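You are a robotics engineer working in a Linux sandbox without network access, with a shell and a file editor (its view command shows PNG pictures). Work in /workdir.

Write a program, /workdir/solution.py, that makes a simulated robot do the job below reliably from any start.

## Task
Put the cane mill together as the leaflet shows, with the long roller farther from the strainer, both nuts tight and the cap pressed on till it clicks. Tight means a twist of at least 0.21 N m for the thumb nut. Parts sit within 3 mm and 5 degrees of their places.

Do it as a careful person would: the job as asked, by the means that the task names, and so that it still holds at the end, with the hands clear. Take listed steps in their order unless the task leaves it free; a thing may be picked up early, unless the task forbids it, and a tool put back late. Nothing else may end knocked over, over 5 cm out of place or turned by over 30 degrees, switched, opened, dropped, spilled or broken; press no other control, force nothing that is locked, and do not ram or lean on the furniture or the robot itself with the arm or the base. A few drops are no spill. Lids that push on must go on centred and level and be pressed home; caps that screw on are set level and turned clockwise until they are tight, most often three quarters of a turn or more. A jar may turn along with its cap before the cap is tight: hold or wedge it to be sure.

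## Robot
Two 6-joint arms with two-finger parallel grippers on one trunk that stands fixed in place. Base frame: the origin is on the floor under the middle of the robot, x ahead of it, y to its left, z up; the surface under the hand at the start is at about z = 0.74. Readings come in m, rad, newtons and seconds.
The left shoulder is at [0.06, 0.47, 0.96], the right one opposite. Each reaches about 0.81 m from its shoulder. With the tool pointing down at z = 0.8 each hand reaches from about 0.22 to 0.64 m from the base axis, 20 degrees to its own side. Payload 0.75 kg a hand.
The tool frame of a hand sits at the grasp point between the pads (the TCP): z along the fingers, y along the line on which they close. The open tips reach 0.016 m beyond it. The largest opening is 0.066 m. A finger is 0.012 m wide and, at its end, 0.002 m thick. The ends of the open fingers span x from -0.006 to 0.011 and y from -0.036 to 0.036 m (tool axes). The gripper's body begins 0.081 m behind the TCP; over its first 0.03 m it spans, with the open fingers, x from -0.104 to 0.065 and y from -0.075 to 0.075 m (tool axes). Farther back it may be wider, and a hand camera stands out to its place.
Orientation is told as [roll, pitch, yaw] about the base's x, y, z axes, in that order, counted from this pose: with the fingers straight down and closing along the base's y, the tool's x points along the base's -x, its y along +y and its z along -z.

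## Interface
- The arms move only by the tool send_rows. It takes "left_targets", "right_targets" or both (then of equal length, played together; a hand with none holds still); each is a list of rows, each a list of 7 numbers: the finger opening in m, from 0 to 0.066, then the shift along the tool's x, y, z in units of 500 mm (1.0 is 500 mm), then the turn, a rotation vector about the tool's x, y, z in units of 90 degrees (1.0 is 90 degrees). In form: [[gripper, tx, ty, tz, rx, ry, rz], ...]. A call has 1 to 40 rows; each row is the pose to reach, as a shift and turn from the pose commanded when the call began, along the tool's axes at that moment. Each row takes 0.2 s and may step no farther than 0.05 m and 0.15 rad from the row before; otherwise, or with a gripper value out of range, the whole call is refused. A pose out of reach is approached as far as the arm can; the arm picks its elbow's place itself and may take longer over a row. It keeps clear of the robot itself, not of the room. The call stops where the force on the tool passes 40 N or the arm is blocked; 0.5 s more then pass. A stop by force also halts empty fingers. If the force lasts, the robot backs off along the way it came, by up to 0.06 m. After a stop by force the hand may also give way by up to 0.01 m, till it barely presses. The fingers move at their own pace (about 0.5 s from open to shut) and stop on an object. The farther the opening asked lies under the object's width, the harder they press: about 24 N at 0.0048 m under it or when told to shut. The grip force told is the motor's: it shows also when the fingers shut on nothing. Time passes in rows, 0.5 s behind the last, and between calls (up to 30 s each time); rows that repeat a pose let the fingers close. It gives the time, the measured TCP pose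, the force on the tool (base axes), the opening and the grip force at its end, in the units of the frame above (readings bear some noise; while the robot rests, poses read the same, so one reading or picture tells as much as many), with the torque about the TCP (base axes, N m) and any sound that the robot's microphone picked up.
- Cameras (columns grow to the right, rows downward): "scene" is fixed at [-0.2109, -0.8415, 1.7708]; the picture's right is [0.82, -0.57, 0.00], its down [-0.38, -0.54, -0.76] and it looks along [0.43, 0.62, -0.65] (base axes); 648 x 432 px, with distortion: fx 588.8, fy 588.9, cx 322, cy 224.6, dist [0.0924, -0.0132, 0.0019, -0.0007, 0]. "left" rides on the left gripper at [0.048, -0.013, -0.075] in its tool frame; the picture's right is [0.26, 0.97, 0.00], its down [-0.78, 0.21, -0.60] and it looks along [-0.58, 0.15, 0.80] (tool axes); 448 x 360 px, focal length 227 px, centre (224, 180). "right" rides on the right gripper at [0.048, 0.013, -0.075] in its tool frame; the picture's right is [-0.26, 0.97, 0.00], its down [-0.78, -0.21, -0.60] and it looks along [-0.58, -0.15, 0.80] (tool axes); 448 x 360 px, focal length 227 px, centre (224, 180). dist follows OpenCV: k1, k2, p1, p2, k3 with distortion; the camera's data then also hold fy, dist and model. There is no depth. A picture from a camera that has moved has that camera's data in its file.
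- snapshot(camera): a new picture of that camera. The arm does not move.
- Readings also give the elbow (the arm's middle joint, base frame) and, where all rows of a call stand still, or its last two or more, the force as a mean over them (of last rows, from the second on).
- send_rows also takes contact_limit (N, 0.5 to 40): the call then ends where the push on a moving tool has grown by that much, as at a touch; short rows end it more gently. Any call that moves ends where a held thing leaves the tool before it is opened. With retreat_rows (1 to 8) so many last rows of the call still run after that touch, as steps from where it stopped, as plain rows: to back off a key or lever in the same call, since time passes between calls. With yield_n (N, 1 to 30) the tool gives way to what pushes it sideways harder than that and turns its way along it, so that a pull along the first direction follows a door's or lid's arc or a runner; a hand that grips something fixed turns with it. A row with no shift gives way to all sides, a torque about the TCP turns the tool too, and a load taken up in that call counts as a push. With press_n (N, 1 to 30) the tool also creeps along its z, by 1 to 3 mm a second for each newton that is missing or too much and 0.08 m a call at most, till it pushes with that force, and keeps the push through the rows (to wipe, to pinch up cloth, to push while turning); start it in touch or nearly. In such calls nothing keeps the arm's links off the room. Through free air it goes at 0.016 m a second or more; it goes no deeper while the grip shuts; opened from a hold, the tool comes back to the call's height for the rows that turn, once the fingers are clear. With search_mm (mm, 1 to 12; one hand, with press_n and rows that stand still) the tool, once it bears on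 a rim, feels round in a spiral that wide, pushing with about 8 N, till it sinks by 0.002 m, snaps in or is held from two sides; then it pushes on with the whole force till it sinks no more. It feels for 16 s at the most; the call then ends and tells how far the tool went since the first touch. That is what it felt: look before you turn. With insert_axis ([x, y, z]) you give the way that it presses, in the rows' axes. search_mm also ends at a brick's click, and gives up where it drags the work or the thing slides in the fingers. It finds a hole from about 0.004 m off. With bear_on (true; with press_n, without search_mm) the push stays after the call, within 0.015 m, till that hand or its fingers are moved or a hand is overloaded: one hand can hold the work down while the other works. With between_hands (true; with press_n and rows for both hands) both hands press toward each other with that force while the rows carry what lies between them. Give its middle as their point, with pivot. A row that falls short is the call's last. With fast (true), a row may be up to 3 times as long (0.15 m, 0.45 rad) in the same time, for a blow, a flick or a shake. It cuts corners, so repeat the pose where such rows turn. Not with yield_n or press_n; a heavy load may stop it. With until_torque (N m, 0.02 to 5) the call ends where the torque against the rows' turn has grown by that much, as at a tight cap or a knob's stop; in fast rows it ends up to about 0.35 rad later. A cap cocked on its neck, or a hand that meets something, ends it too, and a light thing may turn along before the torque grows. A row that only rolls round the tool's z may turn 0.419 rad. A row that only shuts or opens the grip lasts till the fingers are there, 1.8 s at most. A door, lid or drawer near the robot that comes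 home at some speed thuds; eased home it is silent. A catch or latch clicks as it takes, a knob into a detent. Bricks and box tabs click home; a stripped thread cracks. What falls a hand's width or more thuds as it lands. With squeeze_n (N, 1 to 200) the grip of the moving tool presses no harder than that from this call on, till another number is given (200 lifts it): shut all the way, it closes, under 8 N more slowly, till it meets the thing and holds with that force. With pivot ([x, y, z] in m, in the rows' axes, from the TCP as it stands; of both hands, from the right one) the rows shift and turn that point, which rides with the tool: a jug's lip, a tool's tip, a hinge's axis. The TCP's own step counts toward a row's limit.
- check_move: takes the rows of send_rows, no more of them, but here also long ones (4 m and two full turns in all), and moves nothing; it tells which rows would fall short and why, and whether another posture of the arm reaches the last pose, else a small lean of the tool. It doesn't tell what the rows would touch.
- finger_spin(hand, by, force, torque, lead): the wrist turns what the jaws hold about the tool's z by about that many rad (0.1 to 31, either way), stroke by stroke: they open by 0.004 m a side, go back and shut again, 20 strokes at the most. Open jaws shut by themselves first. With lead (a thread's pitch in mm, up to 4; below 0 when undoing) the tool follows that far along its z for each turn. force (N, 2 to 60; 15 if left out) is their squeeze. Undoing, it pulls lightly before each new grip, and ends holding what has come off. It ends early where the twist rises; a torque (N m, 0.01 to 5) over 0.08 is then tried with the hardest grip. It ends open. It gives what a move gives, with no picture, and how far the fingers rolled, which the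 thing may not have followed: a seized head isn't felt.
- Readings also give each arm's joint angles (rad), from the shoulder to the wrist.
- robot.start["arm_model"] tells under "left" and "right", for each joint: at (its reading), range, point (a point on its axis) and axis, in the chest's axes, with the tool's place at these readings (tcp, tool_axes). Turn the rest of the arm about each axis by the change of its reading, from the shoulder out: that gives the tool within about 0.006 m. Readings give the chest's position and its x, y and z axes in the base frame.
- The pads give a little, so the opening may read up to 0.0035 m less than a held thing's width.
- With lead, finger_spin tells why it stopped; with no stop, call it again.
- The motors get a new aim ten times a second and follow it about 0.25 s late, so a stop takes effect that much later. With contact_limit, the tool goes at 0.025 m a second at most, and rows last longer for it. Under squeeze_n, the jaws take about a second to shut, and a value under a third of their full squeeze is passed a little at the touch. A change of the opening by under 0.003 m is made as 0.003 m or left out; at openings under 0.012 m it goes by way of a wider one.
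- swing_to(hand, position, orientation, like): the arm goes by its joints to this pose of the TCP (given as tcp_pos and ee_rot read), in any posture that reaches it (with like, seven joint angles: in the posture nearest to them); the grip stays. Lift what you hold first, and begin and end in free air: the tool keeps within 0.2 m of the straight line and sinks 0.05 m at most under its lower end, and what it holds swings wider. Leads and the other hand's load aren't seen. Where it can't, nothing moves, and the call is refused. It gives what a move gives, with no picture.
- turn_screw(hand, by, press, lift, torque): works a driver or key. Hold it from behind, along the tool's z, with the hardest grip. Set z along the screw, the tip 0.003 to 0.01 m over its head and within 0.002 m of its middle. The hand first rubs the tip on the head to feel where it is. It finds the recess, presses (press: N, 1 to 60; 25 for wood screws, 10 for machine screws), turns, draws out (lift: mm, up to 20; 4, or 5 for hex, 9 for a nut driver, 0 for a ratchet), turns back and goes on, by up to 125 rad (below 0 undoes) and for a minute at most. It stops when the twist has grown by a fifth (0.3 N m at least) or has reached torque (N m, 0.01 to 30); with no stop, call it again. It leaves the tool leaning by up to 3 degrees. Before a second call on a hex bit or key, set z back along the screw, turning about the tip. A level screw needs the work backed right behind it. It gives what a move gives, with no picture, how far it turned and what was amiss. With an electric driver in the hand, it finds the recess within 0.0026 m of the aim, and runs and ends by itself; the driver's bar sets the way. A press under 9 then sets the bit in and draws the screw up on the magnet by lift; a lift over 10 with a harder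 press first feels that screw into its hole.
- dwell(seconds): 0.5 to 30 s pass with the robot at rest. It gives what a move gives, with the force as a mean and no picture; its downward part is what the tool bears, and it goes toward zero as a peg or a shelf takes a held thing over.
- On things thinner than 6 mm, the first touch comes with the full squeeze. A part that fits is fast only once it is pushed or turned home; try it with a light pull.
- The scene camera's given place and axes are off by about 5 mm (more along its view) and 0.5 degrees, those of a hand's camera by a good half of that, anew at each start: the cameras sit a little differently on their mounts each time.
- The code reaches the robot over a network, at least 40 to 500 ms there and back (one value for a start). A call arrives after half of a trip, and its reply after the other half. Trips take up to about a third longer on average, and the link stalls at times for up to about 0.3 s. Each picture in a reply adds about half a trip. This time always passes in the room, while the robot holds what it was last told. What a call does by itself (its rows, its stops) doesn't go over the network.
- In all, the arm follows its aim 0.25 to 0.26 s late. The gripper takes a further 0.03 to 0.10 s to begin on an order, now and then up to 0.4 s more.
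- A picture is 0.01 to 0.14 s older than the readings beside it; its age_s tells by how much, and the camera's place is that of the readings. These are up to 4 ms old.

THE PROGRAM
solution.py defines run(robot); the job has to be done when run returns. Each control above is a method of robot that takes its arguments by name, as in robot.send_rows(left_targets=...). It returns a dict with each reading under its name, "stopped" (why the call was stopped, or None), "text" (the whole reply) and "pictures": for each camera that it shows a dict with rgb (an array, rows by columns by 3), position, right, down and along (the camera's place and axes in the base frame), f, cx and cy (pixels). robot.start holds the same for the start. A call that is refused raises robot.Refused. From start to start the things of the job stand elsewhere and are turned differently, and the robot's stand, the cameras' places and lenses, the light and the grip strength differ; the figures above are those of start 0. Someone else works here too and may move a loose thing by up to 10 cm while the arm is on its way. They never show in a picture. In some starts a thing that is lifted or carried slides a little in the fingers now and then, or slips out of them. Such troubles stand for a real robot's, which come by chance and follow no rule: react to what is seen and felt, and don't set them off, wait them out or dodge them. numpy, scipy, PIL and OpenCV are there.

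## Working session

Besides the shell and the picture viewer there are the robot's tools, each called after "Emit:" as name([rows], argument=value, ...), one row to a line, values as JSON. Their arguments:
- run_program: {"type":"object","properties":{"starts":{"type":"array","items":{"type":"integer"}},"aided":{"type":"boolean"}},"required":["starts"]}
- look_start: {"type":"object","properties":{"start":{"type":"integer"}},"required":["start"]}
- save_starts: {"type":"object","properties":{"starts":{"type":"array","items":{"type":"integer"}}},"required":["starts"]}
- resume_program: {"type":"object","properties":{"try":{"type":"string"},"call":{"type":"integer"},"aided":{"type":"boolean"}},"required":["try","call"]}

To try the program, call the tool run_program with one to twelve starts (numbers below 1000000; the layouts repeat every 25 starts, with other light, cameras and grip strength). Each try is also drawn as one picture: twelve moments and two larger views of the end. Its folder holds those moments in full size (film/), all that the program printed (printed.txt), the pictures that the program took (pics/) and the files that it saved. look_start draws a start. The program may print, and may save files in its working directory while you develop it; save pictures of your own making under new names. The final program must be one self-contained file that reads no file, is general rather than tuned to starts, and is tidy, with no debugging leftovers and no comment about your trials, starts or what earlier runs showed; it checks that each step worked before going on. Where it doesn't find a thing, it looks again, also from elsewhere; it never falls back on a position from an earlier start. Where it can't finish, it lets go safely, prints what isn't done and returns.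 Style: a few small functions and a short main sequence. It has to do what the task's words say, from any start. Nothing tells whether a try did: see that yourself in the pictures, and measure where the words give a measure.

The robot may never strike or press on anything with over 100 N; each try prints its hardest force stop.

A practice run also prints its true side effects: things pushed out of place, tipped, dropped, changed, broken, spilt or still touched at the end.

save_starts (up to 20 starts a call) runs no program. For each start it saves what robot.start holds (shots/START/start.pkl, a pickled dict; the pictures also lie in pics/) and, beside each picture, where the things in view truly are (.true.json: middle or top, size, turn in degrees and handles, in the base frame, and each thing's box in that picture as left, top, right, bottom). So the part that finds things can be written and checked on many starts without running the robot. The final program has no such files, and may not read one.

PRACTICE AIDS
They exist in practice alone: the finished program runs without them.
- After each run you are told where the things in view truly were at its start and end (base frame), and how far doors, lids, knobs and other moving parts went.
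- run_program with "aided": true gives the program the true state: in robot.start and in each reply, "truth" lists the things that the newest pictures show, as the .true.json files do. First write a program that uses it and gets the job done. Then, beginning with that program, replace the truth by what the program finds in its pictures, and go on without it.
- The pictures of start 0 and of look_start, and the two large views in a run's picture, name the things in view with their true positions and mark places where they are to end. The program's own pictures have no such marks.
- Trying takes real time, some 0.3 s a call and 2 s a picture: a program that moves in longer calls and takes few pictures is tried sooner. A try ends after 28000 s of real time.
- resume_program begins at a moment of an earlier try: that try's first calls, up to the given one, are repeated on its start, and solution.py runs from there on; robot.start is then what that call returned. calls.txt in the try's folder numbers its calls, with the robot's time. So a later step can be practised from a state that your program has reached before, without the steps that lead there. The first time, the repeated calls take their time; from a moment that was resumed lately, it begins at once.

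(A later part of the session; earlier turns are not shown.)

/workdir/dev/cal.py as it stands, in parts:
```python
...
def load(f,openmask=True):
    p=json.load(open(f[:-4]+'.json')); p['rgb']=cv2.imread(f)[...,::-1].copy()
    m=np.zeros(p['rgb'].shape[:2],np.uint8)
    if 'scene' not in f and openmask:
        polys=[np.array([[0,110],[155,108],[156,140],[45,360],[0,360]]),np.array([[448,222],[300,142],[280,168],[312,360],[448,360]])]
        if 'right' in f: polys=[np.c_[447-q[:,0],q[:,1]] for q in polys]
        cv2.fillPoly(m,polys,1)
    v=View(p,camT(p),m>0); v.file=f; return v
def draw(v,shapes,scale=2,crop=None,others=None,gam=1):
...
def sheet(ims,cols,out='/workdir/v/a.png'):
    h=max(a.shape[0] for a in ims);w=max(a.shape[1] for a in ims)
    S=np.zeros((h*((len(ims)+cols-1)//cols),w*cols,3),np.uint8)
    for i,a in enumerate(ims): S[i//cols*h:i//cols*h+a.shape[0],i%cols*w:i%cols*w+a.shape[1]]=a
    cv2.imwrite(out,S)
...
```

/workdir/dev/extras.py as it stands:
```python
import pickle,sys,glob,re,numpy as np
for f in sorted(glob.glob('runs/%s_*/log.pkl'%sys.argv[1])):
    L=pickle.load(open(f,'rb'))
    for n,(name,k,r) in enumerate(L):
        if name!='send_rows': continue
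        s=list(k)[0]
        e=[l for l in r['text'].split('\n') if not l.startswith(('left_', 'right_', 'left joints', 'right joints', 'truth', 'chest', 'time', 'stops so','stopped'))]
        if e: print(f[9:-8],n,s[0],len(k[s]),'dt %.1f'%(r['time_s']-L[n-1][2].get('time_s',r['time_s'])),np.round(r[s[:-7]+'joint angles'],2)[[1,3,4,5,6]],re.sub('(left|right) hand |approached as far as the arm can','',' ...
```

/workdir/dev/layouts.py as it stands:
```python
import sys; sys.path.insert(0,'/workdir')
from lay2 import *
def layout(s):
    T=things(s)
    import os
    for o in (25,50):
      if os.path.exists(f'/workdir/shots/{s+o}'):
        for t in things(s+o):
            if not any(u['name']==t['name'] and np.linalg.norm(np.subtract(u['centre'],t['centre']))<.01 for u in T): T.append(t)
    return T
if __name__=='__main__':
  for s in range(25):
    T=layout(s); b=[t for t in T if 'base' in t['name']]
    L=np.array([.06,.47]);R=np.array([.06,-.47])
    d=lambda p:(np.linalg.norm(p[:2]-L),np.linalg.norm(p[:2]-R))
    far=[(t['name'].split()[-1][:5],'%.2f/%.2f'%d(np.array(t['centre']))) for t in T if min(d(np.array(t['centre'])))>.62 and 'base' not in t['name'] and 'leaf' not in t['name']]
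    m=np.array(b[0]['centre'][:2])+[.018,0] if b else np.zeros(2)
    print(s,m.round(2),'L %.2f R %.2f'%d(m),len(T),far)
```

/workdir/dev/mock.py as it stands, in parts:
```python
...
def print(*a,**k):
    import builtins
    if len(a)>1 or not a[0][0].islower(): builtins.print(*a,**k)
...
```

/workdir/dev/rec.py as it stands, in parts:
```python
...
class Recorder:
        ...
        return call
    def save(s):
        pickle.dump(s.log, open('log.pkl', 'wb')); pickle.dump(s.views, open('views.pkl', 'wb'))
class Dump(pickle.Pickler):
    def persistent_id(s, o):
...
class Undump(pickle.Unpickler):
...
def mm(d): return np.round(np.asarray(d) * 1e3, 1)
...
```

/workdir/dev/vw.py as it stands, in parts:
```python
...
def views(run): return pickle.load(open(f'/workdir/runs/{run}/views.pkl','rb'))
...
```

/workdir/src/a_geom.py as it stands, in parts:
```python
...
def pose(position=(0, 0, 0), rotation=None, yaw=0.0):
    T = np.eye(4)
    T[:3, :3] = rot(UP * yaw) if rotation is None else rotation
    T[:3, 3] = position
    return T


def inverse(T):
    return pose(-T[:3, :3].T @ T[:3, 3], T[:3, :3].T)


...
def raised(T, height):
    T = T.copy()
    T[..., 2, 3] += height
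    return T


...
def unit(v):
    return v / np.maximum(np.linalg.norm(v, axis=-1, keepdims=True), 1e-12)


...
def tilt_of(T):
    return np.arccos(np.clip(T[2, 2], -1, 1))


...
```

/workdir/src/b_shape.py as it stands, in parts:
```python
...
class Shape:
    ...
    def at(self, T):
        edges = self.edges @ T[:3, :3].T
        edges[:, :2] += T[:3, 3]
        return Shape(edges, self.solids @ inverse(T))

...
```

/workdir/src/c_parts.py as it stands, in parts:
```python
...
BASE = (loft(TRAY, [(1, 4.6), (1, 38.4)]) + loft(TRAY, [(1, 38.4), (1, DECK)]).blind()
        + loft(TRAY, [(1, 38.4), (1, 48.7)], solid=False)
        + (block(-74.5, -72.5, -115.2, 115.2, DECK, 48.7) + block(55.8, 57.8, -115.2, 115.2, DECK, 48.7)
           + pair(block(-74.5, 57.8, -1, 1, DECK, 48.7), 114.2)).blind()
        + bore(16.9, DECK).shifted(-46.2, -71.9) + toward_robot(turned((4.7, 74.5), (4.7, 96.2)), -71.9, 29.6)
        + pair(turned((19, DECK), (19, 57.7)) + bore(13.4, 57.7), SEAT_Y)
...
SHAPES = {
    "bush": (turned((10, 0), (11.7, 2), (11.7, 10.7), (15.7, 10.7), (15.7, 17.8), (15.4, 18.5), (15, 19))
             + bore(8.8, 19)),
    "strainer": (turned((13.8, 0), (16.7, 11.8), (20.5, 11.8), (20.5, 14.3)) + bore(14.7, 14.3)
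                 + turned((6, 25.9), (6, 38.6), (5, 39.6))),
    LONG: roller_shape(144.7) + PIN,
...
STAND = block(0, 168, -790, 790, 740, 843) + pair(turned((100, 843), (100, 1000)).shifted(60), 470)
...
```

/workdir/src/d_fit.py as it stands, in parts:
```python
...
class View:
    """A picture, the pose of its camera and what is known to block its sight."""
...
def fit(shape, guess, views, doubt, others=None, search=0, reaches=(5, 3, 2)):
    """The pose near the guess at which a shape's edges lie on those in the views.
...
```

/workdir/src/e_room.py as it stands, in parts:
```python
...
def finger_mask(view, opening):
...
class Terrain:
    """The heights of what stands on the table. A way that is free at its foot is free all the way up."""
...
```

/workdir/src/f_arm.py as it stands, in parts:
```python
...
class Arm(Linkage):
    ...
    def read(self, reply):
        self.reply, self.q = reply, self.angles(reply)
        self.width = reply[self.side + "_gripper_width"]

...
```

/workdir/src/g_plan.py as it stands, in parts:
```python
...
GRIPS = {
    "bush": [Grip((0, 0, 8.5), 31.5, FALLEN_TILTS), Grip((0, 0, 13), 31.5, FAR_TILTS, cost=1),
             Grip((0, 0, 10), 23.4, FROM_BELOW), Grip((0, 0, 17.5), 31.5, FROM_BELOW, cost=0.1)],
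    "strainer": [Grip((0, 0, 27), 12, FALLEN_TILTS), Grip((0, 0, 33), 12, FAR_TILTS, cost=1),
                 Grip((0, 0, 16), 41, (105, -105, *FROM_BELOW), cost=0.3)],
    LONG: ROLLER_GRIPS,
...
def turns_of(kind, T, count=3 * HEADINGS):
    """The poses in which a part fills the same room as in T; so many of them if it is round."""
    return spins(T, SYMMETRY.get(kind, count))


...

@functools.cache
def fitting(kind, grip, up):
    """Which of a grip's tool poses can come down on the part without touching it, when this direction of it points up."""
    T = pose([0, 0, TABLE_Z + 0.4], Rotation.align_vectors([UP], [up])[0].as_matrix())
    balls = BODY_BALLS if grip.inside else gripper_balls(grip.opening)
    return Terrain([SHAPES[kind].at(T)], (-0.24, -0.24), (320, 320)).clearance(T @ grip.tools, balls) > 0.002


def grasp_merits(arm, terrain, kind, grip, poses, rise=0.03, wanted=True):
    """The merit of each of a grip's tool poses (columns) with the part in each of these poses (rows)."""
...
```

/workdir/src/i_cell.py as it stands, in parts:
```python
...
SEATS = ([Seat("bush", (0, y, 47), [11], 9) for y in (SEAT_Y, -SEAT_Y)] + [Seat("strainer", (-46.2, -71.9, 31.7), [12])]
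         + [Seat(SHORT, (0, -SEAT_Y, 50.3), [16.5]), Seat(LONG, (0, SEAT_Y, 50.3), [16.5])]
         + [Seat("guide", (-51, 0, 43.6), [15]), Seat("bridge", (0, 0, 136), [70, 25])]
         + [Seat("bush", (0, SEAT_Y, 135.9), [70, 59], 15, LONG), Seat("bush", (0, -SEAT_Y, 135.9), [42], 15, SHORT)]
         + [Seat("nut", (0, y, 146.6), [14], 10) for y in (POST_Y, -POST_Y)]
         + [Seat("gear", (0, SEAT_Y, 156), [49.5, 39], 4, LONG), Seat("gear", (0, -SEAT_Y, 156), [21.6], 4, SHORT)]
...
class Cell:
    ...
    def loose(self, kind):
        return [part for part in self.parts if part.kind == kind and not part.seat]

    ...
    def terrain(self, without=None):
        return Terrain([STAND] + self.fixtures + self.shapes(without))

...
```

```bash
cd /workdir && awk '$1>=929 && $1<=1083' runs/039_start21/dbg.txt | grep -v "#ck\|relay" | cut -c1-110 | awk '/turned 1 /{printf "%s/%s/%s ",$4,$6,$NF; next}{print}'; echo; awk '$1>=758 && $1<=862' runs/039_start0/dbg.txt | grep -v "#ck\|relay" | cut -c1-110 | awk '/turned [12] /{printf "%s/%s/%s ",$4,$6,$NF; next}{print}'
```

```text
930  see [  2.3   0.1  -1.1 219.8 109.1  -2.4] f 0.70
932  see [ -0.6  -0.4   0.6  -9.5 -42.2  11.4] f 0.53
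933  grasp err [-0.3  0.7 -0.1  0.7  6.4  2.5]
933   TRUTH [0.408, 0.367, 0.754] -73.0 90 [0.734, 0.775]
934  lift moment 4.8
936  hand [ 1.2 -0.2 -2.6  0.1  9.1  0.2] f 0.57 w 28.1
936  goal merit 1.34
936  travel risk 1.0 45 5
940  hand [ 0.8 -0.4 -1.4 -1.4  3.2  3.7] f 0.55 w 28.1
940  mill [0.5 1.8 3.3] f 0.34 ERR [-2.7  2.  26.6 12.2 22.7 -5.7]
942  hand [ 0.6 -0.3 -1.1  1.4  1.8  0.4] f 0.59 w 28.1
942  mill [1.7 1.9 3. ] f 0.33 ERR [-0.6 -0.1 21.3  0.2 14.3 -5.8]
943  centre [[0.1, -0.1, 16.5]] [ 4.   8.8 -3.4]
943   TRUTH [0.518, 0.046, 0.914] 147.0 2 [0.905, 0.923]
946  sink 11.0 [[2.5, -1.2, 11.8], [1.5, -1.7, 11.3], [1.2, -1.9, 10.9]] [-11.9  -0.3  -9.6]
949  sink 10.0 [[1.5, -2.1, 10.9], [0.8, -3.1, 9.5]] [-13.9   1.7 -13.5]
951  stroke left 25 tilt 38
951  travel risk 1.1 25 5
954  placed [  0.2  -0.7   5.4   0.5  -0.9 284.4] f 0.61 0.68
954   TRUTH [0.52, 0.042, 0.902] 147.0 0 [0.894, 0.91]
959  turned 24 7.0 w 28.7 [ 0.6 -0.4  0.9] 0.12
963 STOPPED stopped in row 16 (left hand): the torque grew by the amount asked; the commanded pose is now the 
964  turned 24 6.8 w 41.8 [-1.3  0.8 -1. ] 0.3
6.8/29.9/-0.02 6.7/29.9/0.14 6.7/29.9/0.12 6.7/29.9/0.13 6.7/29.9/0.1 6.7/29.9/0.08 976  turned 18 6.3 w 29.9 [ 0.9  0.6 -3. ] 0.15
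981  turned 24 5.8 w 29.9 [ 1.4  1.6 -0.1] 0.1
986  turned 24 5.4 w 29.6 [ 1.5  1.5 -1.3] 0.14
990  turned 24 4.9 w 29.1 [ 1.   1.1 -0.5] 0.11
994  turned 24 4.4 w 28.1 [1.4 1.7 0.4] 0.11
998 STOPPED stopped in row 17 (left hand): the torque grew by the amount asked; the commanded pose is now the 
999  turned 24 4.2 w 41.8 [-1.5  1.5 -1. ] 0.3
4.1/29.9/0.12 4.1/29.9/0.09 4.1/29.9/0.12 4.1/29.9/0.13 4.1/29.9/0.09 4.0/29.9/0.12 1010  turned 18 3.7 w 29.9 [ 1.3  0.9 -1.6] 0.1
1017  turned 24 3.2 w 28.1 [ 1.9  3.7 -7.7] 0.15
1021  turned 24 2.7 w 27.9 [ 1.8  1.1 -0.1] 0.13
1025  turned 24 2.2 w 28.1 [ 1.2  1.3 -1.1] 0.12
1029  turned 24 1.8 w 27.9 [1.6 1.7 0.1] 0.12
1034  turned 24 1.3 w 28.1 [ 1.4  0.9 -1.2] 0.12
1038  turned 24 0.8 w 27.9 [ 0.8  0.6 -1.1] 0.06
1044 SETBACK the fingers missed the nut
1056  recheck mill [ 3.3 -1.7  0.9 -1.4  0.8 -1.7] f 0.50 3154
1056  stroke left 25 tilt 38
1056  travel risk 0.6 50 3
1060  placed [  0.1  -0.5  -1.   -1.8  -3.8 123.1] f 0.65 0.69
1060   TRUTH [0.52, 0.042, 0.896] -6.0 0 [0.888, 0.904]
1065  turned 22 0.4 w 28.1 [ 0.7  1.5 -2.7] 0.13
1066  turned 2 0.3 w 28.1 [ 1.3  1.3 -2.7] 0.11
1070  turned 2 0.3 w 28.1 [-1.2 -0.6  1.5] 0.11
1071  turned 2 0.3 w 28.1 [-1.2 -0.1  1.8] 0.07
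1072  turned 2 0.2 w 28.1 [-1.2  0.4  1.4] 0.12
1073  turned 2 0.2 w 27.9 [-1.1  0.8  1.1] 0.16
1074  turned 2 0.1 w 27.9 [-0.9  1.1  0.9] 0.11
1075  turned 2 0.1 w 27.9 [-1.   1.5  0.6] 0.02
1076  turned 2 0.1 w 27.9 [-0.7  1.3  0.7] -0.08
1077  turned 2 0.0 w 27.9 [-0.5  1.5  0.7] 0.33
-0.0/27.9/0.35 -0.0/27.9/0.39 -0.0/28.1/0.51 1083  placed [ -0.4  -0.4  -1.1  -1.  -10.8 -57.3] f 0.63 0.60
1083   TRUTH [0.52, 0.042, 0.895] 124.0 0 [0.887, 0.903]
1083 ===== nut right RELAY score 0.40 w 30.0 from [ 538.6 -353.8  757.7] tilts [32, 15] t 2134.9

758  placed [ 0.4  0.1  2.8 -8.1 17.7  2. ] f 0.59 0.73
758   TRUTH [0.469, -0.028, 0.885] -71.0 0 [0.876, 0.895]
758 ===== nut left seat score 1.58 w 30.0 from [354.5 246.8 739.2] tilts [10, 10] t 1586.9
760  travel risk 0.2 46 1
764  see [-0.2  1.3 -0.8 -0.5  0.5 42.5] f 0.69
766  see [-0.1  0.  -0.1 -0.6  0.3  2.9] f 0.69
767  grasp err [ 1.4 -0.6  0.5 -5.7 -2.1 -2.8]
767   TRUTH [0.35, 0.249, 0.748] -100.0 0 [0.74, 0.756]
768  lift moment 6.1
770  hand [ 0.8  1.  -0.5 10.6 59.5 -1.7] f 0.78 w 28.8
770  goal merit 1.29
770  travel risk 0.9 31 3
773  mill [-1.2  0.6  0.7] f 0.62 ERR [ -4.5   3.7  29.2  16.5  -6.9 -10.3]
775  mill [-1.3  0.7  0.5] f 0.64 ERR [-2.1  1.3 23.  17.1 -5.3 29.2]
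777  centre [[1.5, -0.7, 19.4], [0.0, -0.6, 16.2]] [ 0.   1.8 -1.3]
777   TRUTH [0.469, 0.092, 0.911] -33.0 4 [0.902, 0.921]
778  sink 11.0 [[0.5, 0.3, 10.4]] [2.1 1.3 0.1]
780  sink 10.0 [[1.1, 0.2, 7.9]] [ 0.8 -3.5  1.2]
782  stroke left 56 tilt 0
782  travel risk 0.8 20 3
785  placed [  0.5   0.    6.4  15.2   3.  -94.5] f 0.61 0.69
785   TRUTH [0.47, 0.092, 0.902] -32.0 0 [0.894, 0.91]
794  turned 55 6.4 w 27.9 [ 0.9 -0.2  2.4] 0.06
801  turned 55 5.3 w 27.7 [-0.3  0.1 -0.4] 0.06
807  turned 55 4.2 w 27.7 [ 1.3 -0.2  2. ] 0.08
812 STOPPED stopped in row 9 (left hand): the torque grew by the amount asked; the commanded pose is now the m
813  turned 55 4.1 w 41.8 [ 0.9  0.8 -1.7] 0.3
4.1/28.3/0.03 4.0/28.3/0.05 4.0/28.3/0.08 4.0/28.1/0.04 4.0/28.1/0.03 4.0/28.1/0.04 825  turned 49 3.0 w 27.9 [ 0.4 -0.  -1.8] 0.09
831  turned 55 1.9 w 27.7 [ 1.  -0.   2.1] 0.05
837  turned 55 0.8 w 27.7 [ 0.5 -0.  -1. ] 0.08
842  turned 21 0.4 w 27.7 [ 0.2 -0.  -0.6] 0.04
0.3/27.7/0.03 0.3/27.7/0.03 0.3/27.7/0.06 0.2/27.7/0.06 0.2/27.7/0.06 0.1/27.7/0.03 0.1/27.7/0.04 0.1/27.7/0.1 0.0/27.7/0.17 -0.0/27.9/0.38 -0.0/28.1/0.36 -0.1/28.8/0.34 -0.1/29.0/0.29 -0.1/27.1/0.08 -0.1/25.6/0.18 -0.1/25.0/0.31 -0.2/24.4/0.53 862  placed [   0.4   -0.8   -2.4   38.8  -15.6 -346.9] f 0.61 0.64
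862   TRUTH [0.47, 0.092, 0.895] -48.0 0 [0.887, 0.903]
862 SETBACK no nut is within reach
```

```bash
cd /workdir && cat > dev/calls.py <<'E'
import pickle,sys,numpy as np
L=pickle.load(open('runs/%s/log.pkl'%sys.argv[1],'rb')); first=int(sys.argv[4]) if len(sys.argv)>4 else 0
for n in range(int(sys.argv[2]),int(sys.argv[3])+1):
    name,k,r=L[n-first]
    if name!='send_rows': print(n,name); continue
    s=list(k)[0][:-7]
    print(n,s[0],len(k[s+'targets']),np.round(np.array(r[s+'tcp_pos'])*1e3).astype(int),np.round(r[s+'joint angles'],2)[[0,1,3,4,5,6]],'F',np.round(r[s+'wrist_force']).astype(int),'w %.1f %.0f'%(r[s+'gripper_width']*1e3,r[s+'gripper_force']),(r['stopped'] or '')[11:60])
E
python dev/calls.py 039_start21 1034 1044; python dev/calls.py 039_start21 588 593; cat dev/cal.py | head -50
```

```text
1034 l 35 [524  49 919] [ 0.53  1.11  0.35  0.69  1.55 -1.4 ] F [-8  4 -3] w 28.1 22 
1035 l 1 [524  48 922] [ 0.53  1.11  0.35  0.69  1.55 -1.4 ] F [-8  4  0] w 42.0 0 
1036 l 35 [515  43 910] [ 0.93  1.05  0.46 -0.59  1.5   1.37] F [-7 10  0] w 42.0 0 
1037 l 1 [515  42 910] [ 0.93  1.06  0.45 -0.59  1.5   1.36] F [-4  9  0] w 28.2 22 
1038 l 35 [524  48 919] [ 0.53  1.08  0.41  0.69  1.52 -1.41] F [0 0 1] w 27.9 22 
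1039 l 1 [524  48 918] [ 0.53  1.08  0.41  0.69  1.52 -1.42] F [ 5 -2  2] w 41.8 0 
1040 l 35 [514  42 912] [ 0.93  1.05  0.46 -0.59  1.5   1.37] F [-7 10 -1] w 41.8 0 
1041 l 4 [516  41 906] [ 0.93  1.07  0.45 -0.6   1.49  1.36] F [ 4 -5  1] w 41.8 0 
1042 l 5 [515  44 904] [ 0.94  1.07  0.46 -0.6   1.5   1.38] F [ 3 -6  1] w 42.2 0 
1043 l 5 [515  42 919] [ 0.94  1.06  0.41 -0.6   1.53  1.36] F [-6  9 -1] w 41.8 0 
1044 l 1 [516  42 918] [ 0.94  1.07  0.41 -0.61  1.52  1.36] F [ 5 -8  8] w 0.0 17 
588 r 5 [360 136 760] [ 1.13  1.14  0.76 -0.06  0.75  0.14] F [-3 -6  4] w 59.8 0 
589 r 4 [360 135 760] [ 1.12  1.14  0.75 -0.07  0.76  0.14] F [1 2 8] w 47.8 22 
590 r 7 [358 132 788] [ 1.12  1.09  0.75 -0.06  0.84  0.14] F [ 1  2 -6] w 47.8 22 
591 snapshot
592 r 25 [356 123 825] [ 1.12  1.06  0.67 -0.05  1.03  0.12] F [ 2  4 -2] w 47.8 22 row 7 (right hand): the arm was blocked; the comm
593 r 25 [359 -47 869] [ 0.86  0.47  1.63  0.39  0.72 -0.94] F [ 4  5 -4] w 47.8 22 
import sys,json,glob,pickle,time
sys.path.insert(0,'/workdir/dev')
for f in ['a_geom','b_shape','d_fit']: exec(open(f'/workdir/src/{f}.py').read())
from scipy.optimize import least_squares
np.set_printoptions(precision=2,suppress=True,linewidth=200)
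def camT(p): return pose(p['position'],Rotation.from_matrix(np.array([p['right'],p['down'],p['along']]).T).as_matrix())
def load(f,openmask=True):
    p=json.load(open(f[:-4]+'.json')); p['rgb']=cv2.imread(f)[...,::-1].copy()
    m=np.zeros(p['rgb'].shape[:2],np.uint8)
    if 'scene' not in f and openmask:
        polys=[np.array([[0,110],[155,108],[156,140],[45,360],[0,360]]),np.array([[448,222],[300,142],[280,168],[312,360],[448,360]])]
        if 'right' in f: polys=[np.c_[447-q[:,0],q[:,1]] for q in polys]
        cv2.fillPoly(m,polys,1)
    v=View(p,camT(p),m>0); v.file=f; return v
def draw(v,shapes,scale=2,crop=None,others=None,gam=1):
    a=cv2.resize((255*(v.rgb[...,::-1]/255.)**gam).astype(np.uint8),None,fx=scale,fy=scale,interpolation=cv2.INTER_CUBIC); U=[]
    for s in shapes:
        P,_,_=outline(s,v,others,spacing=2); u=(v.project(P)+.5)*scale-.5; U.append(u)
        for x,y in u: cv2.circle(a,(int(x*16),int(y*16)),12,(255,0,255),-1,cv2.LINE_AA,4)
    if crop:
        U=np.concatenate(U); c=((U.min(0)+U.max(0))/2) if len(U) else np.array([0,0]); a=cv2.getRectSubPix(a,(crop,crop),(int(c[0]),int(c[1])))
    a=a[::-1,::-1].copy() if 'scene' not in getattr(v,'file','') else a
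    cv2.putText(a,getattr(v,'file','')[-13:-4],(3,12),0,.4,(0,0,255)); return a
def sheet(ims,cols,out='/workdir/v/a.png'):
    h=max(a.shape[0] for a in ims);w=max(a.shape[1] for a in ims)
    S=np.zeros((h*((len(ims)+cols-1)//cols),w*cols,3),np.uint8)
    for i,a in enumerate(ims): S[i//cols*h:i//cols*h+a.shape[0],i%cols*w:i%cols*w+a.shape[1]]=a
    cv2.imwrite(out,S)
def shapefit(make,P,free,items,doubt,rounds=3,reach=2):
    """items: list of [view,T,guess]"""
    doubt=np.array(doubt)
    for rd in range(rounds):
        S=make(**P); dS=[(make(**{**P,k:P[k]+.05}).edges-S.edges)/.05 for k in free]
        H=np.eye(len(free))*1.0; g=np.zeros(len(free)); Q=[]
        for it in items:
            v,T,G=it; T,f,c=fit(S,T,[v],doubt,reaches=(reach+1,reach)); it[1]=T; Q.append(f)
            ST=S.at(T); pts,n,e=outline(ST,v,spacing=2)
            if len(pts)<10: continue
            pl,w=edge_peaks(v,v.project(pts),n,reach); lk=w*np.exp(-.5*(pl/(.5*reach))**2); b=lk.argmax(1); i=np.arange(len(b)); r=pl[i,b]; w=lk[i,b]
            J=np.einsum('ni,nij->nj',n,pixel_jacobian(v,pts,T[:3,3]))
            t=(np.linalg.norm(pts-ST.edges[e,0],axis=1)/np.linalg.norm(ST.edges[e,1]-ST.edges[e,0],axis=1))[:,None]
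            K=np.array([np.sum(J[:,:3]*((d[e,0]*(1-t)+d[e,1]*t)@T[:3,:3].T),1) for d in dS]).T
            Pr=np.diag(1/doubt**2)*2; A=J.T*w@J+Pr; B=J.T*w@K; gj=J.T*w@r+Pr@difference(G,T)
            H+=K.T*w@K-B.T@np.linalg.solve(A,B); g+=K.T*w@r-B.T@np.linalg.solve(A,gj)
        d=np.linalg.solve(H,g)
        for k,x in zip(free,d): P[k]=round(float(P[k]+1.3*x),2)
    print(P,'found',np.round(np.mean(Q),3))
    return P
```

```bash
cd /workdir && cat > /tmp/a.py <<'E'
import pickle,sys,glob,numpy as np,collections
D=collections.defaultdict(list)
for f in sorted(glob.glob('runs/039_*/log.pkl')):
    L=pickle.load(open(f,'rb')); kind=None
    marks={}
    for l in open(f[:-7]+'dbg.txt'):
        w=l.split()
        if len(w)>2 and w[1]=='=====': kind=w[2]
        if len(w)>2 and w[1]=='lift': marks[int(w[0])]=kind
        if len(w)>2 and w[1] in('centre','put','SETBACK'): marks[int(w[0])]='end'
    cur=None
    for n,(name,k,r) in enumerate(L):
        if name=='send_rows':
            s=list(k)[0][:-7]
            if cur not in(None,'end'): D[cur].append((r[s+'wrist_force'][2],np.linalg.norm(r[s+'wrist_torque'][:2])))
            elif r[s+'gripper_width']>.06: D['free'].append((r[s+'wrist_force'][2],0))
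        cur=marks.get(n,cur)
for k,v in D.items(): v=np.array(v); print(k,len(v),'mean %.2f median %.2f sd %.1f'%(v[:,0].mean(),np.median(v[:,0]),v[:,0].std()))
E
python /tmp/a.py
cat > dev/show.py <<'E'
# python dev/show.py RUN_startS CALL[,CALL..] [what] : overlays of the noted fits
import sys,pickle,glob
exec(open('/workdir/dev/src.py').read())
exec(open('/workdir/dev/cal.py').read().split("from scipy.optimize import least_squares")[1])
import json
def show(items,out='/workdir/v/a.png',crop=None,scale=2,cols=3):
    ims=[]
    for run,call,what in items:
        V=[v for v in pickle.load(open(f'/workdir/runs/{run}/views.pkl','rb')) if v['call']==call and (not what or v['what'] in what.split('+'))]
        v=load(glob.glob(f'/workdir/runs/{run}/pics/*{call}_%s.png'%V[0]['side'])[0] if call>99 else f'/workdir/runs/{run}/pics/%03d_%s.png'%(call,V[0]['side']),False)
        a=None
        for n in V:
            v.camera=n['camera']
            S=sum((SHAPES[k].at(T) for k,T in n['placed']),BASE).at(n['T']) if n['kind']=='base' else SHAPES[n['kind']].at(n['T'])
            b=draw(v,[S],scale,crop); a=b if a is None or crop else np.where((b==(255,0,255)).all(-1,keepdims=True),b,a)
            print(run,call,n['what'],n['kind'],'f %.2f'%n['f'])
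        ims.append(a)
    sheet(ims,min(cols,len(ims)),out)
if __name__=='__main__':
    crop=int(sys.argv[4]) if len(sys.argv)>4 else None
    show([(sys.argv[1],int(c),sys.argv[3] if len(sys.argv)>3 else '') for c in sys.argv[2].split(',')],crop=crop,scale=3 if crop else 1.5)
E
cat dev/src.py; python dev/show.py 039_start1 272
```

```text
free 2101 mean 0.03 median 0.60 sd 2.2
bush 253 mean 0.03 median 0.70 sd 3.8
strainer 38 mean 0.02 median 0.90 sd 2.0
short 46 mean -5.23 median -4.50 sd 2.2
long 36 mean -6.20 median -5.20 sd 2.7
guide 40 mean -2.27 median -1.75 sd 2.6
bridge 40 mean -3.13 median -3.80 sd 2.9
nut 25 mean 0.37 median 1.00 sd 2.8
gear 5 mean -1.36 median 0.50 sd 3.3
import glob,sys,pickle,time,json
sys.path.insert(0,'/workdir/dev')
for f in sorted(glob.glob('/workdir/src/*.py')): exec(compile(open(f).read(),f,'exec'))
np.set_printoptions(precision=2,suppress=True,linewidth=200)
039_start1 272 hand guide f 0.64
039_start1 272 mill base f 0.00
```

View /workdir/v/a.png

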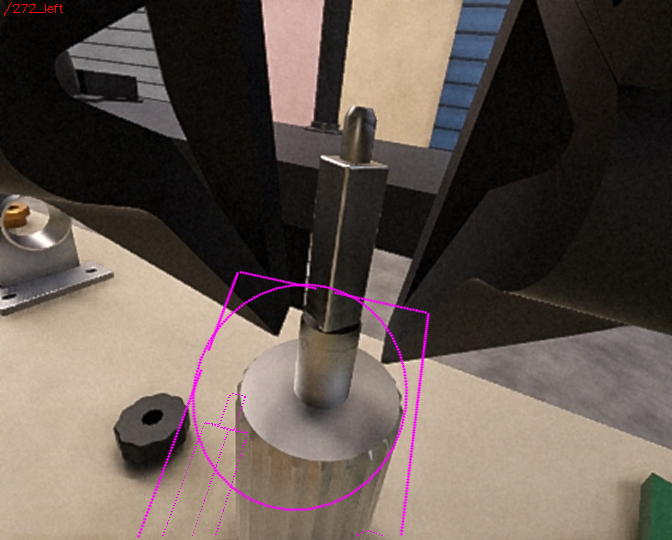

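```bash
cd /workdir && ls runs/039_start1/pics | grep png | sed 's/_.*//' | sort -n | tr '\n' ' ' | cut -c1-500; echo; grep snapshot runs/039_start1/calls.txt | awk '{printf "%s ",$1}' | cut -c1-500; ls runs/039_start1/pics | grep -c png;  grep -c snapshot runs/039_start1/calls.txt
```

```text
000 000 000 004 006 009 011 014 016 019 023 026 028 034 036 039 041 044 046 049 053 056 058 062 066 070 074 077 080 085 088 092 095 098 100 106 111 115 118 122 125 129 131 135 139 142 148 154 164 170 172 177 182 185 193 198 208 212 214 219 222 224 231 236 241 243 248 252 254 262 266 270 272 277 281 284 291 296 300 302 308 313 317 325 328 331 335 338 343 345 350 353 356 364 366 373 384 389 394 396 400 404 406 411 416 423 427 429 434 437 439 445 450 462 471 481 490 495 497 501 506 508 513 521 530 

3 5 7 9 11 13 15 18 20 22 26 28 30 32 34 36 38 41 43 45 48 51 54 57 59 62 65 68 71 74 76 78 83 87 90 93 96 99 102 104 108 111 114 120 125 134 139 141 146 150 153 160 165 174 178 180 184 187 189 196 200 205 207 211 215 217 224 228 232 234 238 242 245 251 256 260 262 267 272 275 283 286 289 292 295 300 302 306 309 312 319 321 328 338 343 347 349 353 357 359 364 369 375 379 381 386 389 391 397 401 413 422 431 440 445 447 451 455 457 462 470 479 488 497 502 507 511 515 519 523 527 531 534 537 540 54
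147
144
```

```bash
cd /workdir && python - <<'E'
s=open('dev/show.py').read()
s=s.replace("""        v=load(glob.glob(f'/workdir/runs/{run}/pics/*{call}_%s.png'%V[0]['side'])[0] if call>99 else f'/workdir/runs/{run}/pics/%03d_%s.png'%(call,V[0]['side']),False)
""","""        v=load(picfile(run,call),False)
""").replace("def show(","""@functools.cache
def picmap(run):
    import os
    L=pickle.load(open(f'/workdir/runs/{run}/log.pkl','rb')); calls=[n for n,l in enumerate(L) if l[0]=='snapshot']
    files=sorted(glob.glob(f'/workdir/runs/{run}/pics/*.png'),key=lambda f:int(os.path.basename(f).split('_')[0]))
    first=int(open(f'/workdir/runs/{run}/first.txt').read()) if os.path.exists(f'/workdir/runs/{run}/first.txt') else 0
    return dict(zip([c+first for c in calls],files[-len(calls):]))
def picfile(run,call): return picmap(run)[call]
def show(""")
open('dev/show.py','w').write(s)
s=open('dev/rec.py').read()
s=s.replace("    def save(s):\n","    def save(s):\n        open('first.txt', 'w').write(str(s.first))\n")
open('dev/rec.py','w').write(s)
E
python dev/show.py 039_start1 272
```

```text
039_start1 272 hand guide f 0.64
039_start1 272 mill base f 0.00
```

View /workdir/v/a.png

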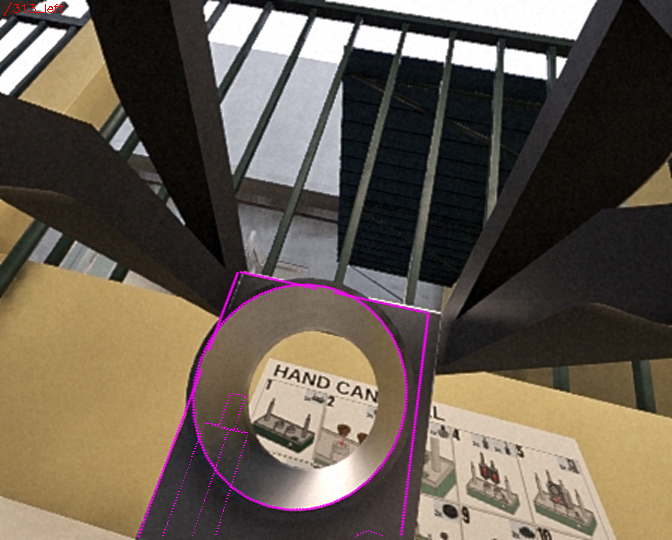

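```bash
cd /workdir && for k in bridge guide; do echo $k $(for f in runs/0*_start*/dbg.txt; do awk -v k=$k -v f=$f '/=====/{c=$3} /lift moment/&&c==k{split(f,a,"/"); printf "%s:%s ",substr(a[2],2,2) "_" substr(a[2],10),$4}' $f; done); done
cat > dev/ck.py <<'E'
exec(open('/workdir/dev/src.py').read())
exec(open('/workdir/dev/rec.py').read().split('def run(')[0])
def P(*a): print(*a)
def note(*a): pass
def truth(*a): pass
class R: n=0
ROBOT=R()
def ck(run,n): return Undump(open(f'/workdir/runs/{run}/ck_{n}.pkl','rb')).load()['cell']
E
ls runs/039_start0 | grep ck_ | tr '\n' ' '; cat > /tmp/a.py <<'E'
exec(open('/workdir/dev/ck.py').read())
for n in (77,862):
    try: c=ck('039_start0',n)
    except Exception as e: print(e); continue
    for p in c.loose('nut'):
        turn=10
        t1=Terrain([STAND, BASE.at(c.mill)] + c.fixtures + [SHAPES[s.kind].at(c.mill @ s.place) for s in SEATS[:turn]])
        for t in (t1,c.terrain(p)):
            print(n,mm(p.pose[:3,3]),[np.round([grasp_merits(a,t,'nut',g,turns_of('nut',p.pose)).max() for g in GRIPS['nut']],2) for a in c.arms])
    print([(p.kind,mm(p.pose[:2,3]).astype(int).tolist()) for p in c.parts if not p.seat],mm(c.mill[:3,3]))
E
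python /tmp/a.py
```

```text
bridge 39_0:6.4 39_1:4.6 39_2:5.1 39_21:8.0 39_21:9.4 39_21:7.3
guide 39_0:6.0 39_1:6.9 39_1:6.6 39_2:7.3 39_21:8.3
ck_101.pkl ck_174.pkl ck_221.pkl ck_225.pkl ck_261.pkl ck_319.pkl ck_344.pkl ck_345.pkl ck_373.pkl ck_374.pkl ck_397.pkl ck_398.pkl ck_424.pkl ck_425.pkl ck_462.pkl ck_463.pkl ck_506.pkl ck_576.pkl ck_615.pkl ck_642.pkl ck_710.pkl ck_758.pkl ck_77.pkl ck_782.pkl ck_81.pkl ck_862.pkl ck_872.pkl ck_885.pkl ck_898.pkl ck_911.pkl 77 [354.5 246.8 739.2] [array([ 1.,  1., -1.]), array([-1., -1., -1.])]
77 [354.5 246.8 739.2] [array([ 1.,  1., -1.]), array([-1., -1., -1.])]
77 [601.4  -9.7 737.3] [array([-0.2, -0.2, -1. ]), array([-0.1, -0. , -1. ])]
77 [601.4  -9.7 737.3] [array([-0.2, -0.2, -1. ]), array([-0.1,  0.1, -1. ])]
[('bridge', [452, 291]), ('crank', [440, -388]), ('gear', [473, -223]), ('bush', [315, -171]), ('bush', [263, 180]), ('bush', [313, 97]), ('bush', [284, 365]), ('cap', [481, -306]), ('strainer', [606, 98]), ('guide', [264, -49]), ('nut', [354, 246]), ('nut', [601, -9]), ('gear', [312, -313]), ('long roller', [368, 446]), ('short roller', [482, 463])] [472.9  -3.2 740. ]
862 [601.4  -8.4 758.7] [array([-0.2, -1. , -0.2]), array([-0.3, -1. , -0. ])]
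862 [601.4  -8.4 758.7] [array([-0.2, -1. , -0.2]), array([-0.3, -1. , -0. ])]
[('crank', [440, -388]), ('gear', [473, -223]), ('cap', [481, -306]), ('nut', [601, -8]), ('gear', [312, -313])] [472.9  -3.2 740. ]
```

```bash
cd /workdir && cat > /tmp/a.py <<'E'
exec(open('/workdir/dev/show.py').read().split("if __name__")[0])
import re
for run in sorted(glob.glob('/workdir/runs/039_*')):
    run=run.split('/')[-1]; lines=open(f'/workdir/runs/{run}/dbg.txt').read().split('\n')
    V=pickle.load(open(f'/workdir/runs/{run}/views.pkl','rb'))
    for i,n in enumerate(V):
        if n['what']=='placed' and n['kind']=='bush':
            m=V[i-1]; sight=unit(n['camera'][:3,3]-n['T'][:3,3]); ang=np.degrees(np.arccos(sight[2]))
            if ang<25: continue
            tr=[l for l in lines if l.startswith('%d   TRUTH'%n['call'])][0]; z,tilt=float(re.findall(r'0\.\d+',tr.split(']')[0])[-1]),tr.split(']')[1].split()[1]
            v=load(picfile(run,n['call']),False); v.camera=n['camera']; v.mask=finger_mask(type('V',(),dict(mask=v.mask,project=View({**json.load(open(v.file[:-4]+'.json')),'rgb':v.rgb},n['mount']).project))(),n['width'])
            loc=inverse(m['T'])@n['T']; upper=loc[2,3]>.1; place=m['T']@pose([0,np.sign(loc[1,3])*.027,.1359 if upper else .047])
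            others=sum((SHAPES[k].at(T) for k,T in n['placed'] if not(k=='bush' and np.linalg.norm(T[:3,3]-(inverse(m['T'])@place)[:3,3])<.02)),BASE).at(m['T'])
            o=[]
            for sw in (.03,.08):
                T,f,_=max((fit(SHAPES['bush'],raised(place,h),[v],[.0007,.0007,.003,sw,sw,.1],others,search=4) for h in (0,.006,.012)),key=lambda r:r[1])
                o.append('%.1f %.1f f%.2f'%((T-place)[2,3]*1e3,np.degrees(tilt_of(inverse(place)@T)),f))
            print(run[4:],n['call'],'U' if upper else 'L','ang %.0f'%ang,'true',round(z*1e3-(885 if upper else 797)),tilt,'|',' | '.join(o))
E
python /tmp/a.py
```

```text
start0 225 L ang 31 true 0 0 | 0.9 0.4 f0.71 | 0.7 0.3 f0.72
start1 125 L ang 37 true 8 1 | 8.6 0.3 f0.63 | 8.6 0.4 f0.63
start1 134 L ang 33 true 0 1 | 0.8 0.7 f0.64 | 0.8 1.0 f0.63
start1 165 L ang 35 true 6 0 | 6.8 0.4 f0.65 | 6.9 0.5 f0.65
start1 174 L ang 31 true 0 1 | 0.8 0.7 f0.65 | 0.8 0.8 f0.65
start1 413 U ang 35 true 8 3 | 9.1 2.1 f0.63 | 9.0 2.8 f0.68
start1 422 U ang 30 true 1 1 | 2.4 1.0 f0.63 | 2.3 1.3 f0.63
start1 431 U ang 33 true 0 0 | 1.7 0.6 f0.60 | 2.2 1.8 f0.58
start1 440 U ang 32 true 0 0 | 1.7 0.9 f0.63 | 1.8 1.1 f0.62
start1 470 U ang 32 true 8 1 | 8.6 0.3 f0.65 | 8.6 0.3 f0.64
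start1 479 U ang 28 true 1 0 | 1.9 1.5 f0.63 | 2.5 4.8 f0.63
start1 488 U ang 29 true 0 0 | 2.2 1.6 f0.66 | 2.5 3.7 f0.65
start1 497 U ang 28 true 0 0 | 2.0 1.3 f0.67 | 2.4 4.3 f0.63
start2 106 L ang 41 true 6 1 | 6.1 1.2 f0.71 | 6.1 1.6 f0.71
start2 115 L ang 33 true 0 0 | 1.0 0.7 f0.68 | 0.7 0.8 f0.68
start2 142 L ang 37 true 8 1 | 8.9 0.6 f0.71 | 8.9 0.9 f0.71
start2 151 L ang 32 true 0 3 | 1.9 2.4 f0.62 | 1.8 3.1 f0.66
start2 160 L ang 32 true 0 0 | 0.8 0.6 f0.71 | 0.8 0.8 f0.71
start2 421 U ang 33 true 10 3 | 9.9 2.2 f0.75 | 9.9 3.0 f0.77
start2 430 U ang 27 true 0 0 | 2.0 0.3 f0.72 | 2.3 4.4 f0.73
start2 439 U ang 27 true 0 0 | 1.2 0.9 f0.69 | 1.5 1.6 f0.67
start21 702 U ang 39 true 7 5 | 5.9 3.6 f0.66 | 6.2 4.9 f0.70
start21 711 U ang 33 true 1 1 | 0.3 1.0 f0.60 | 0.4 2.2 f0.62
start4 124 L ang 31 true 6 1 | 6.7 0.6 f0.78 | 6.9 0.7 f0.76
start4 133 L ang 27 true 0 0 | 1.2 1.1 f0.75 | 1.3 1.7 f0.75
start6 106 L ang 32 true 7 5 | 8.3 4.0 f0.72 | 8.4 5.4 f0.73
start6 115 L ang 27 true 0 0 | 1.6 0.2 f0.73 | 1.4 0.5 f0.73
```

```bash
cd /workdir && cat dev/ed.py && grep -n "WEIGHTS" src/*.py | cut -c1-150 && cat dev/all.sh && wc -l dev/mock.py && sed -n 1,200p dev/mock.py | cut -c1-220
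```

```text
def sub(f,a,b):
    f='/workdir/src/'+f+'.py' if '/' not in f else f
    s=open(f).read(); assert s.count(a)==1,(f,a,s.count(a)); open(f,'w').write(s.replace(a,b))
src/c_parts.py:63:WEIGHTS = {LONG: 6.0, SHORT: 6.0}
src/g_plan.py:96:                steepest = np.where(arm.moment(first, WEIGHTS.get(part.kind, 0)) > SHOULDER_TORQUE - 0.3, first[:, 1], -9)
src/g_plan.py:117:        ghost.burden, ghost.width, ghost.q = WEIGHTS[plan.part.kind], plan.grip.width, plan.arm.readings_for(plan.start @ plan.tool)
src/g_plan.py:129:                plans.append(plan._replace(score=plan.score - self.hazard(plan)) if self.part.kind in WEIGHTS else plan)
src/g_plan.py:139:    return (seat.drop - 0.0025, seat.rise, 0.07 * (seat.kind in WEIGHTS)) if seat else (0.0, 0.03, 0.0)
src/j_find.py:149:    for tilts, sway, count in [([0], 0.01, 6), (range(60, 121, 10) if kind in WEIGHTS else range(15, 181, 15), 0.15, 14)][:1 + falle
src/k_hold.py:87:        self.arm.burden = WEIGHTS.get(self.part.kind, 0.0)
src/l_survey.py:81:        for kind in sorted(cell.missing(), key=lambda kind: (fallen and kind not in WEIGHTS, PLAINEST.index(kind))):
export OMP_NUM_THREADS=1 OPENBLAS_NUM_THREADS=1
cd /workdir; echo "$@" | tr ' ' '\n' | timeout 570 xargs -P2 -I{} sh -c 'python dev/mock.py {} > /tmp/out{}.txt 2>&1'
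for s in "$@"; do cut -c1-170 /tmp/out$s.txt | sed 's/survey.*missing \[\]//; s/calls.*cpu/cpu/'; done
104 dev/mock.py
exec(open('/workdir/dev/src.py').read()); exec(open('/workdir/dev/world.py').read())
import os, traceback, resource
from layouts import layout
np.set_printoptions(precision=1,suppress=True,linewidth=200)
LOG=[]
def P(*a): LOG.append(' '.join(map(str,a)))
def mm(d): return np.round(np.asarray(d) * 1e3, 1)
def note(*a): pass
def truth(*a): pass
def extra(r): return ''
class Mock:
    class Refused(Exception): pass
    def __init__(s,start):
        s.start=start; s.state={k:v for k,v in start.items() if k not in('pictures','arm_model')}; s.cmd={}; s.q={}; s.t=0; s.calls=0; s.pics=0; s.width=.03; s.low=(1,'')
    def bind(s,cell):
        s.cell=cell; s.arms={a.side:a for a in cell.arms}
        for a in cell.arms: s.q[a.side]=a.q.copy(); s.cmd[a.side]=a.forward(a.q)
    def send_rows(s,**k):
        side='left' if 'left_targets' in k else 'right'; rows=np.array(k[side+'_targets']); a=s.arms[side]; assert 1<=len(rows)<=40,len(rows); assert np.isfinite(rows).all()
        prev=np.eye(4); q=s.q[side]; s.calls+=1; qs=[]
        for r in rows:
            D=pose(r[1:4]*.5,rot(r[4:]*np.pi/2)); g=difference(D,prev); prev=D
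            if np.linalg.norm(g[:3])>.05 or np.linalg.norm(g[3:])>.15 or not 0<=r[0]<=.066: raise s.Refused('row %s'%g)
            c=a.backward(s.cmd[side]@D)
            if np.isnan(c).any(): P('!! unreachable row'); continue
            c=q+wrap(c-q)
            if np.any(c<a.limits[:,0]) or np.any(c>a.limits[:,1]): P('!! limit',c.round(2))
            if np.abs(c-q).max()>.35: P('!! jump',(c-q).round(2))
            new=np.clip(q,c+a.slack(q,np.ones(6)),c+a.slack(q,-np.ones(6)))
            if new[1]<q[1] and a.moment(q,a.burden)>10.5:
                if q[1]-new[1]>.03: P('!! overloaded %.1f by %.2f'%(a.moment(q,a.burden),q[1]-new[1]))
                new[1]=q[1]
            q=new; qs.append(q)
        if s.terrain is not None and qs:
            balls=gripper_balls(a.width) if s.load is None else np.r_[gripper_balls(a.width),load_balls(s.load)]
            gap=a.clearance(s.terrain,np.array([a.true_pose(x) for x in qs]),balls); 
            if gap[2:].min(initial=1)<min(.004,gap[0]-.001): P('!! close',mm(gap.min()),gap.argmin(),len(gap))
        s.cmd[side]=s.cmd[side]@prev; s.q[side]=q; T=a.forward(q); s.t+=.2*len(rows)+.8
        j=np.zeros(7); j[JOINTS]=q*a.signs
        nut=[p for p in s.cell.parts if p.kind=='nut' and p.seat and p.height<.0003 and np.linalg.norm(p.pose[:3,3]-T[:3,3])<.04]
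        s.state.update({side+'_tcp_pos':T[:3,3],side+'_ee_rot':Rotation.from_matrix(T[:3,:3]@FINGERS_DOWN).as_euler('xyz'),side+'_joint angles':j,
            side+'_gripper_width':rows[-1,0] if rows[-1,0]>0 else s.width,side+'_wrist_torque':[0,0,.5 if nut else .1],'stopped':None,'text':'click' if s.pressing else '','time_s':round(s.t)})
        return dict(s.state)
    def snapshot(s,camera):
        a=s.arms[camera]; C=a.forward(s.q[camera])@a.given_mount; s.t+=1; s.pics+=1
        return {'pictures':{camera:{**s.start['pictures'][camera],'position':C[:3,3],'right':C[:3,0],'down':C[:3,1],'along':C[:3,2]}}}
    terrain=None; pressing=False
def fit(shape,guess,views,doubt,*a,**k): return guess,.8,300
def find_mount(arm,p): arm.mount=arm.given_mount.copy()
_carry,_travel,_inspect,_press,_secure=carry,Cell.travel,inspect,press,secure
def carry(cell,plan): R.width=plan.grip.width; _carry(cell,plan)
def secure(cell,part): R.width=.03; _secure(cell,part)
def travel(self,arm,T,terrain,load=None,**k):
    R.terrain,R.load=terrain,load
    try: _travel(self,arm,T,terrain,load,**k)
    finally: R.terrain=None
Cell.travel=travel
Cell.sight_turn=lambda self,view,part,seen,cover: seen@inverse(self.mill)@part.pose
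def inspect(cell,arm,part):
    place,T=_inspect(cell,arm,part)
    if part.kind=='bush' and not hasattr(part,'seen'): part.seen=1; T=raised(T,.003)
    return place,raised(T,part.height) if part.kind=='nut' else T
def press(*a): R.pressing=True; _press(*a); R.pressing=False
def identify(cell,views,seat=None):
    cell.parts+=[p for p in ALL if p not in cell.parts]
def world(cell,s):
    if os.path.exists(f'/workdir/dev/worlds/world{s}.pkl'):
        cell.mill,parts,fx,cell.table,errs=pickle.load(open(f'/workdir/dev/worlds/world{s}.pkl','rb')); cell.fixtures=[Shape(*f) for f in fx]; cell.parts=[Part(*p) for p in parts]
    else:
        T=layout(s)+([dict(name='cane mill base',centre=[.502,.05,.8],yaw=0)] if not any('base' in t['name'] for t in layout(s)) else []); cell.mill,parts,others=from_truth([t for t in T if t['name']!='leaflet']); cell.p
    places = np.array([part.pose[:2, 3] for part in cell.parts] + [cell.mill[:2, 3]])
    cell.area = np.maximum(places.min(0), [0.25, -0.5]), np.minimum(places.max(0), [0.58, 0.5])
MOST_SETBACKS=1
def print(*a,**k):
    import builtins
    if len(a)>1 or not a[0][0].islower(): builtins.print(*a,**k)
def start(s):
    global R,ALL
    R=Mock(pickle.load(open(f'/workdir/shots/{s}/start.pkl','rb'))); cell=Cell(R); R.bind(cell); LOG.clear()
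    return cell
if __name__=='__main__':
  for s in map(int,[a for a in sys.argv[1:] if a[0]!='-']):
    cell=start(s); t0=time.process_time(); out=[]
    try:
        for arm in cell.arms: look_round(cell,arm)
        world(cell,s); ALL=list(cell.parts); m=cell.mill; cell.mill=None
        n=[len(look_closely(cell,arm,apply(m,.05*UP),MILL_VIEWS)) for arm in cell.arms[::-1]]; cell.mill=m
        out.append(f'survey {R.t:.0f}s views {n} missing {cell.missing()}')
        for seat in SEATS:
            if not cell.loose(seat.kind): P('none'); continue
            if not fill(cell,seat):
                out.append('FAILED '+seat.kind); p=cell.loose(seat.kind)[0]; p.pose,p.seat=cell.goals(seat)[0],seat; cell.hold=None
                for a in cell.arms: a.burden=0
        withdraw(cell)
    except Exception: out.append(traceback.format_exc()[-900:])
    open(f'/tmp/mock{s}.txt','w').write('\n'.join(LOG))
    print('##',s,*out,'sim %.0f calls %d pics %d cpu %.0f MB %d'%(R.t,R.calls,R.pics,time.process_time()-t0,resource.getrusage(0).ru_maxrss//1024))
    last=''; told=set()
    for l in LOG:
        if l.startswith('====='): last=l[6:]; told=set()
        if l[:8] in told: continue
        told.add(l[:8])
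        if l.startswith(('!!','SETBACK')) or (l.startswith('=====') and ('RELAY' in l or float(l.split('score ')[1][:4])<.4 or '-v' in sys.argv)): print('  ',l[:150] if l[0]=='=' else l[:60]+' @'+last[:20])
    sys.stdout.flush()
```

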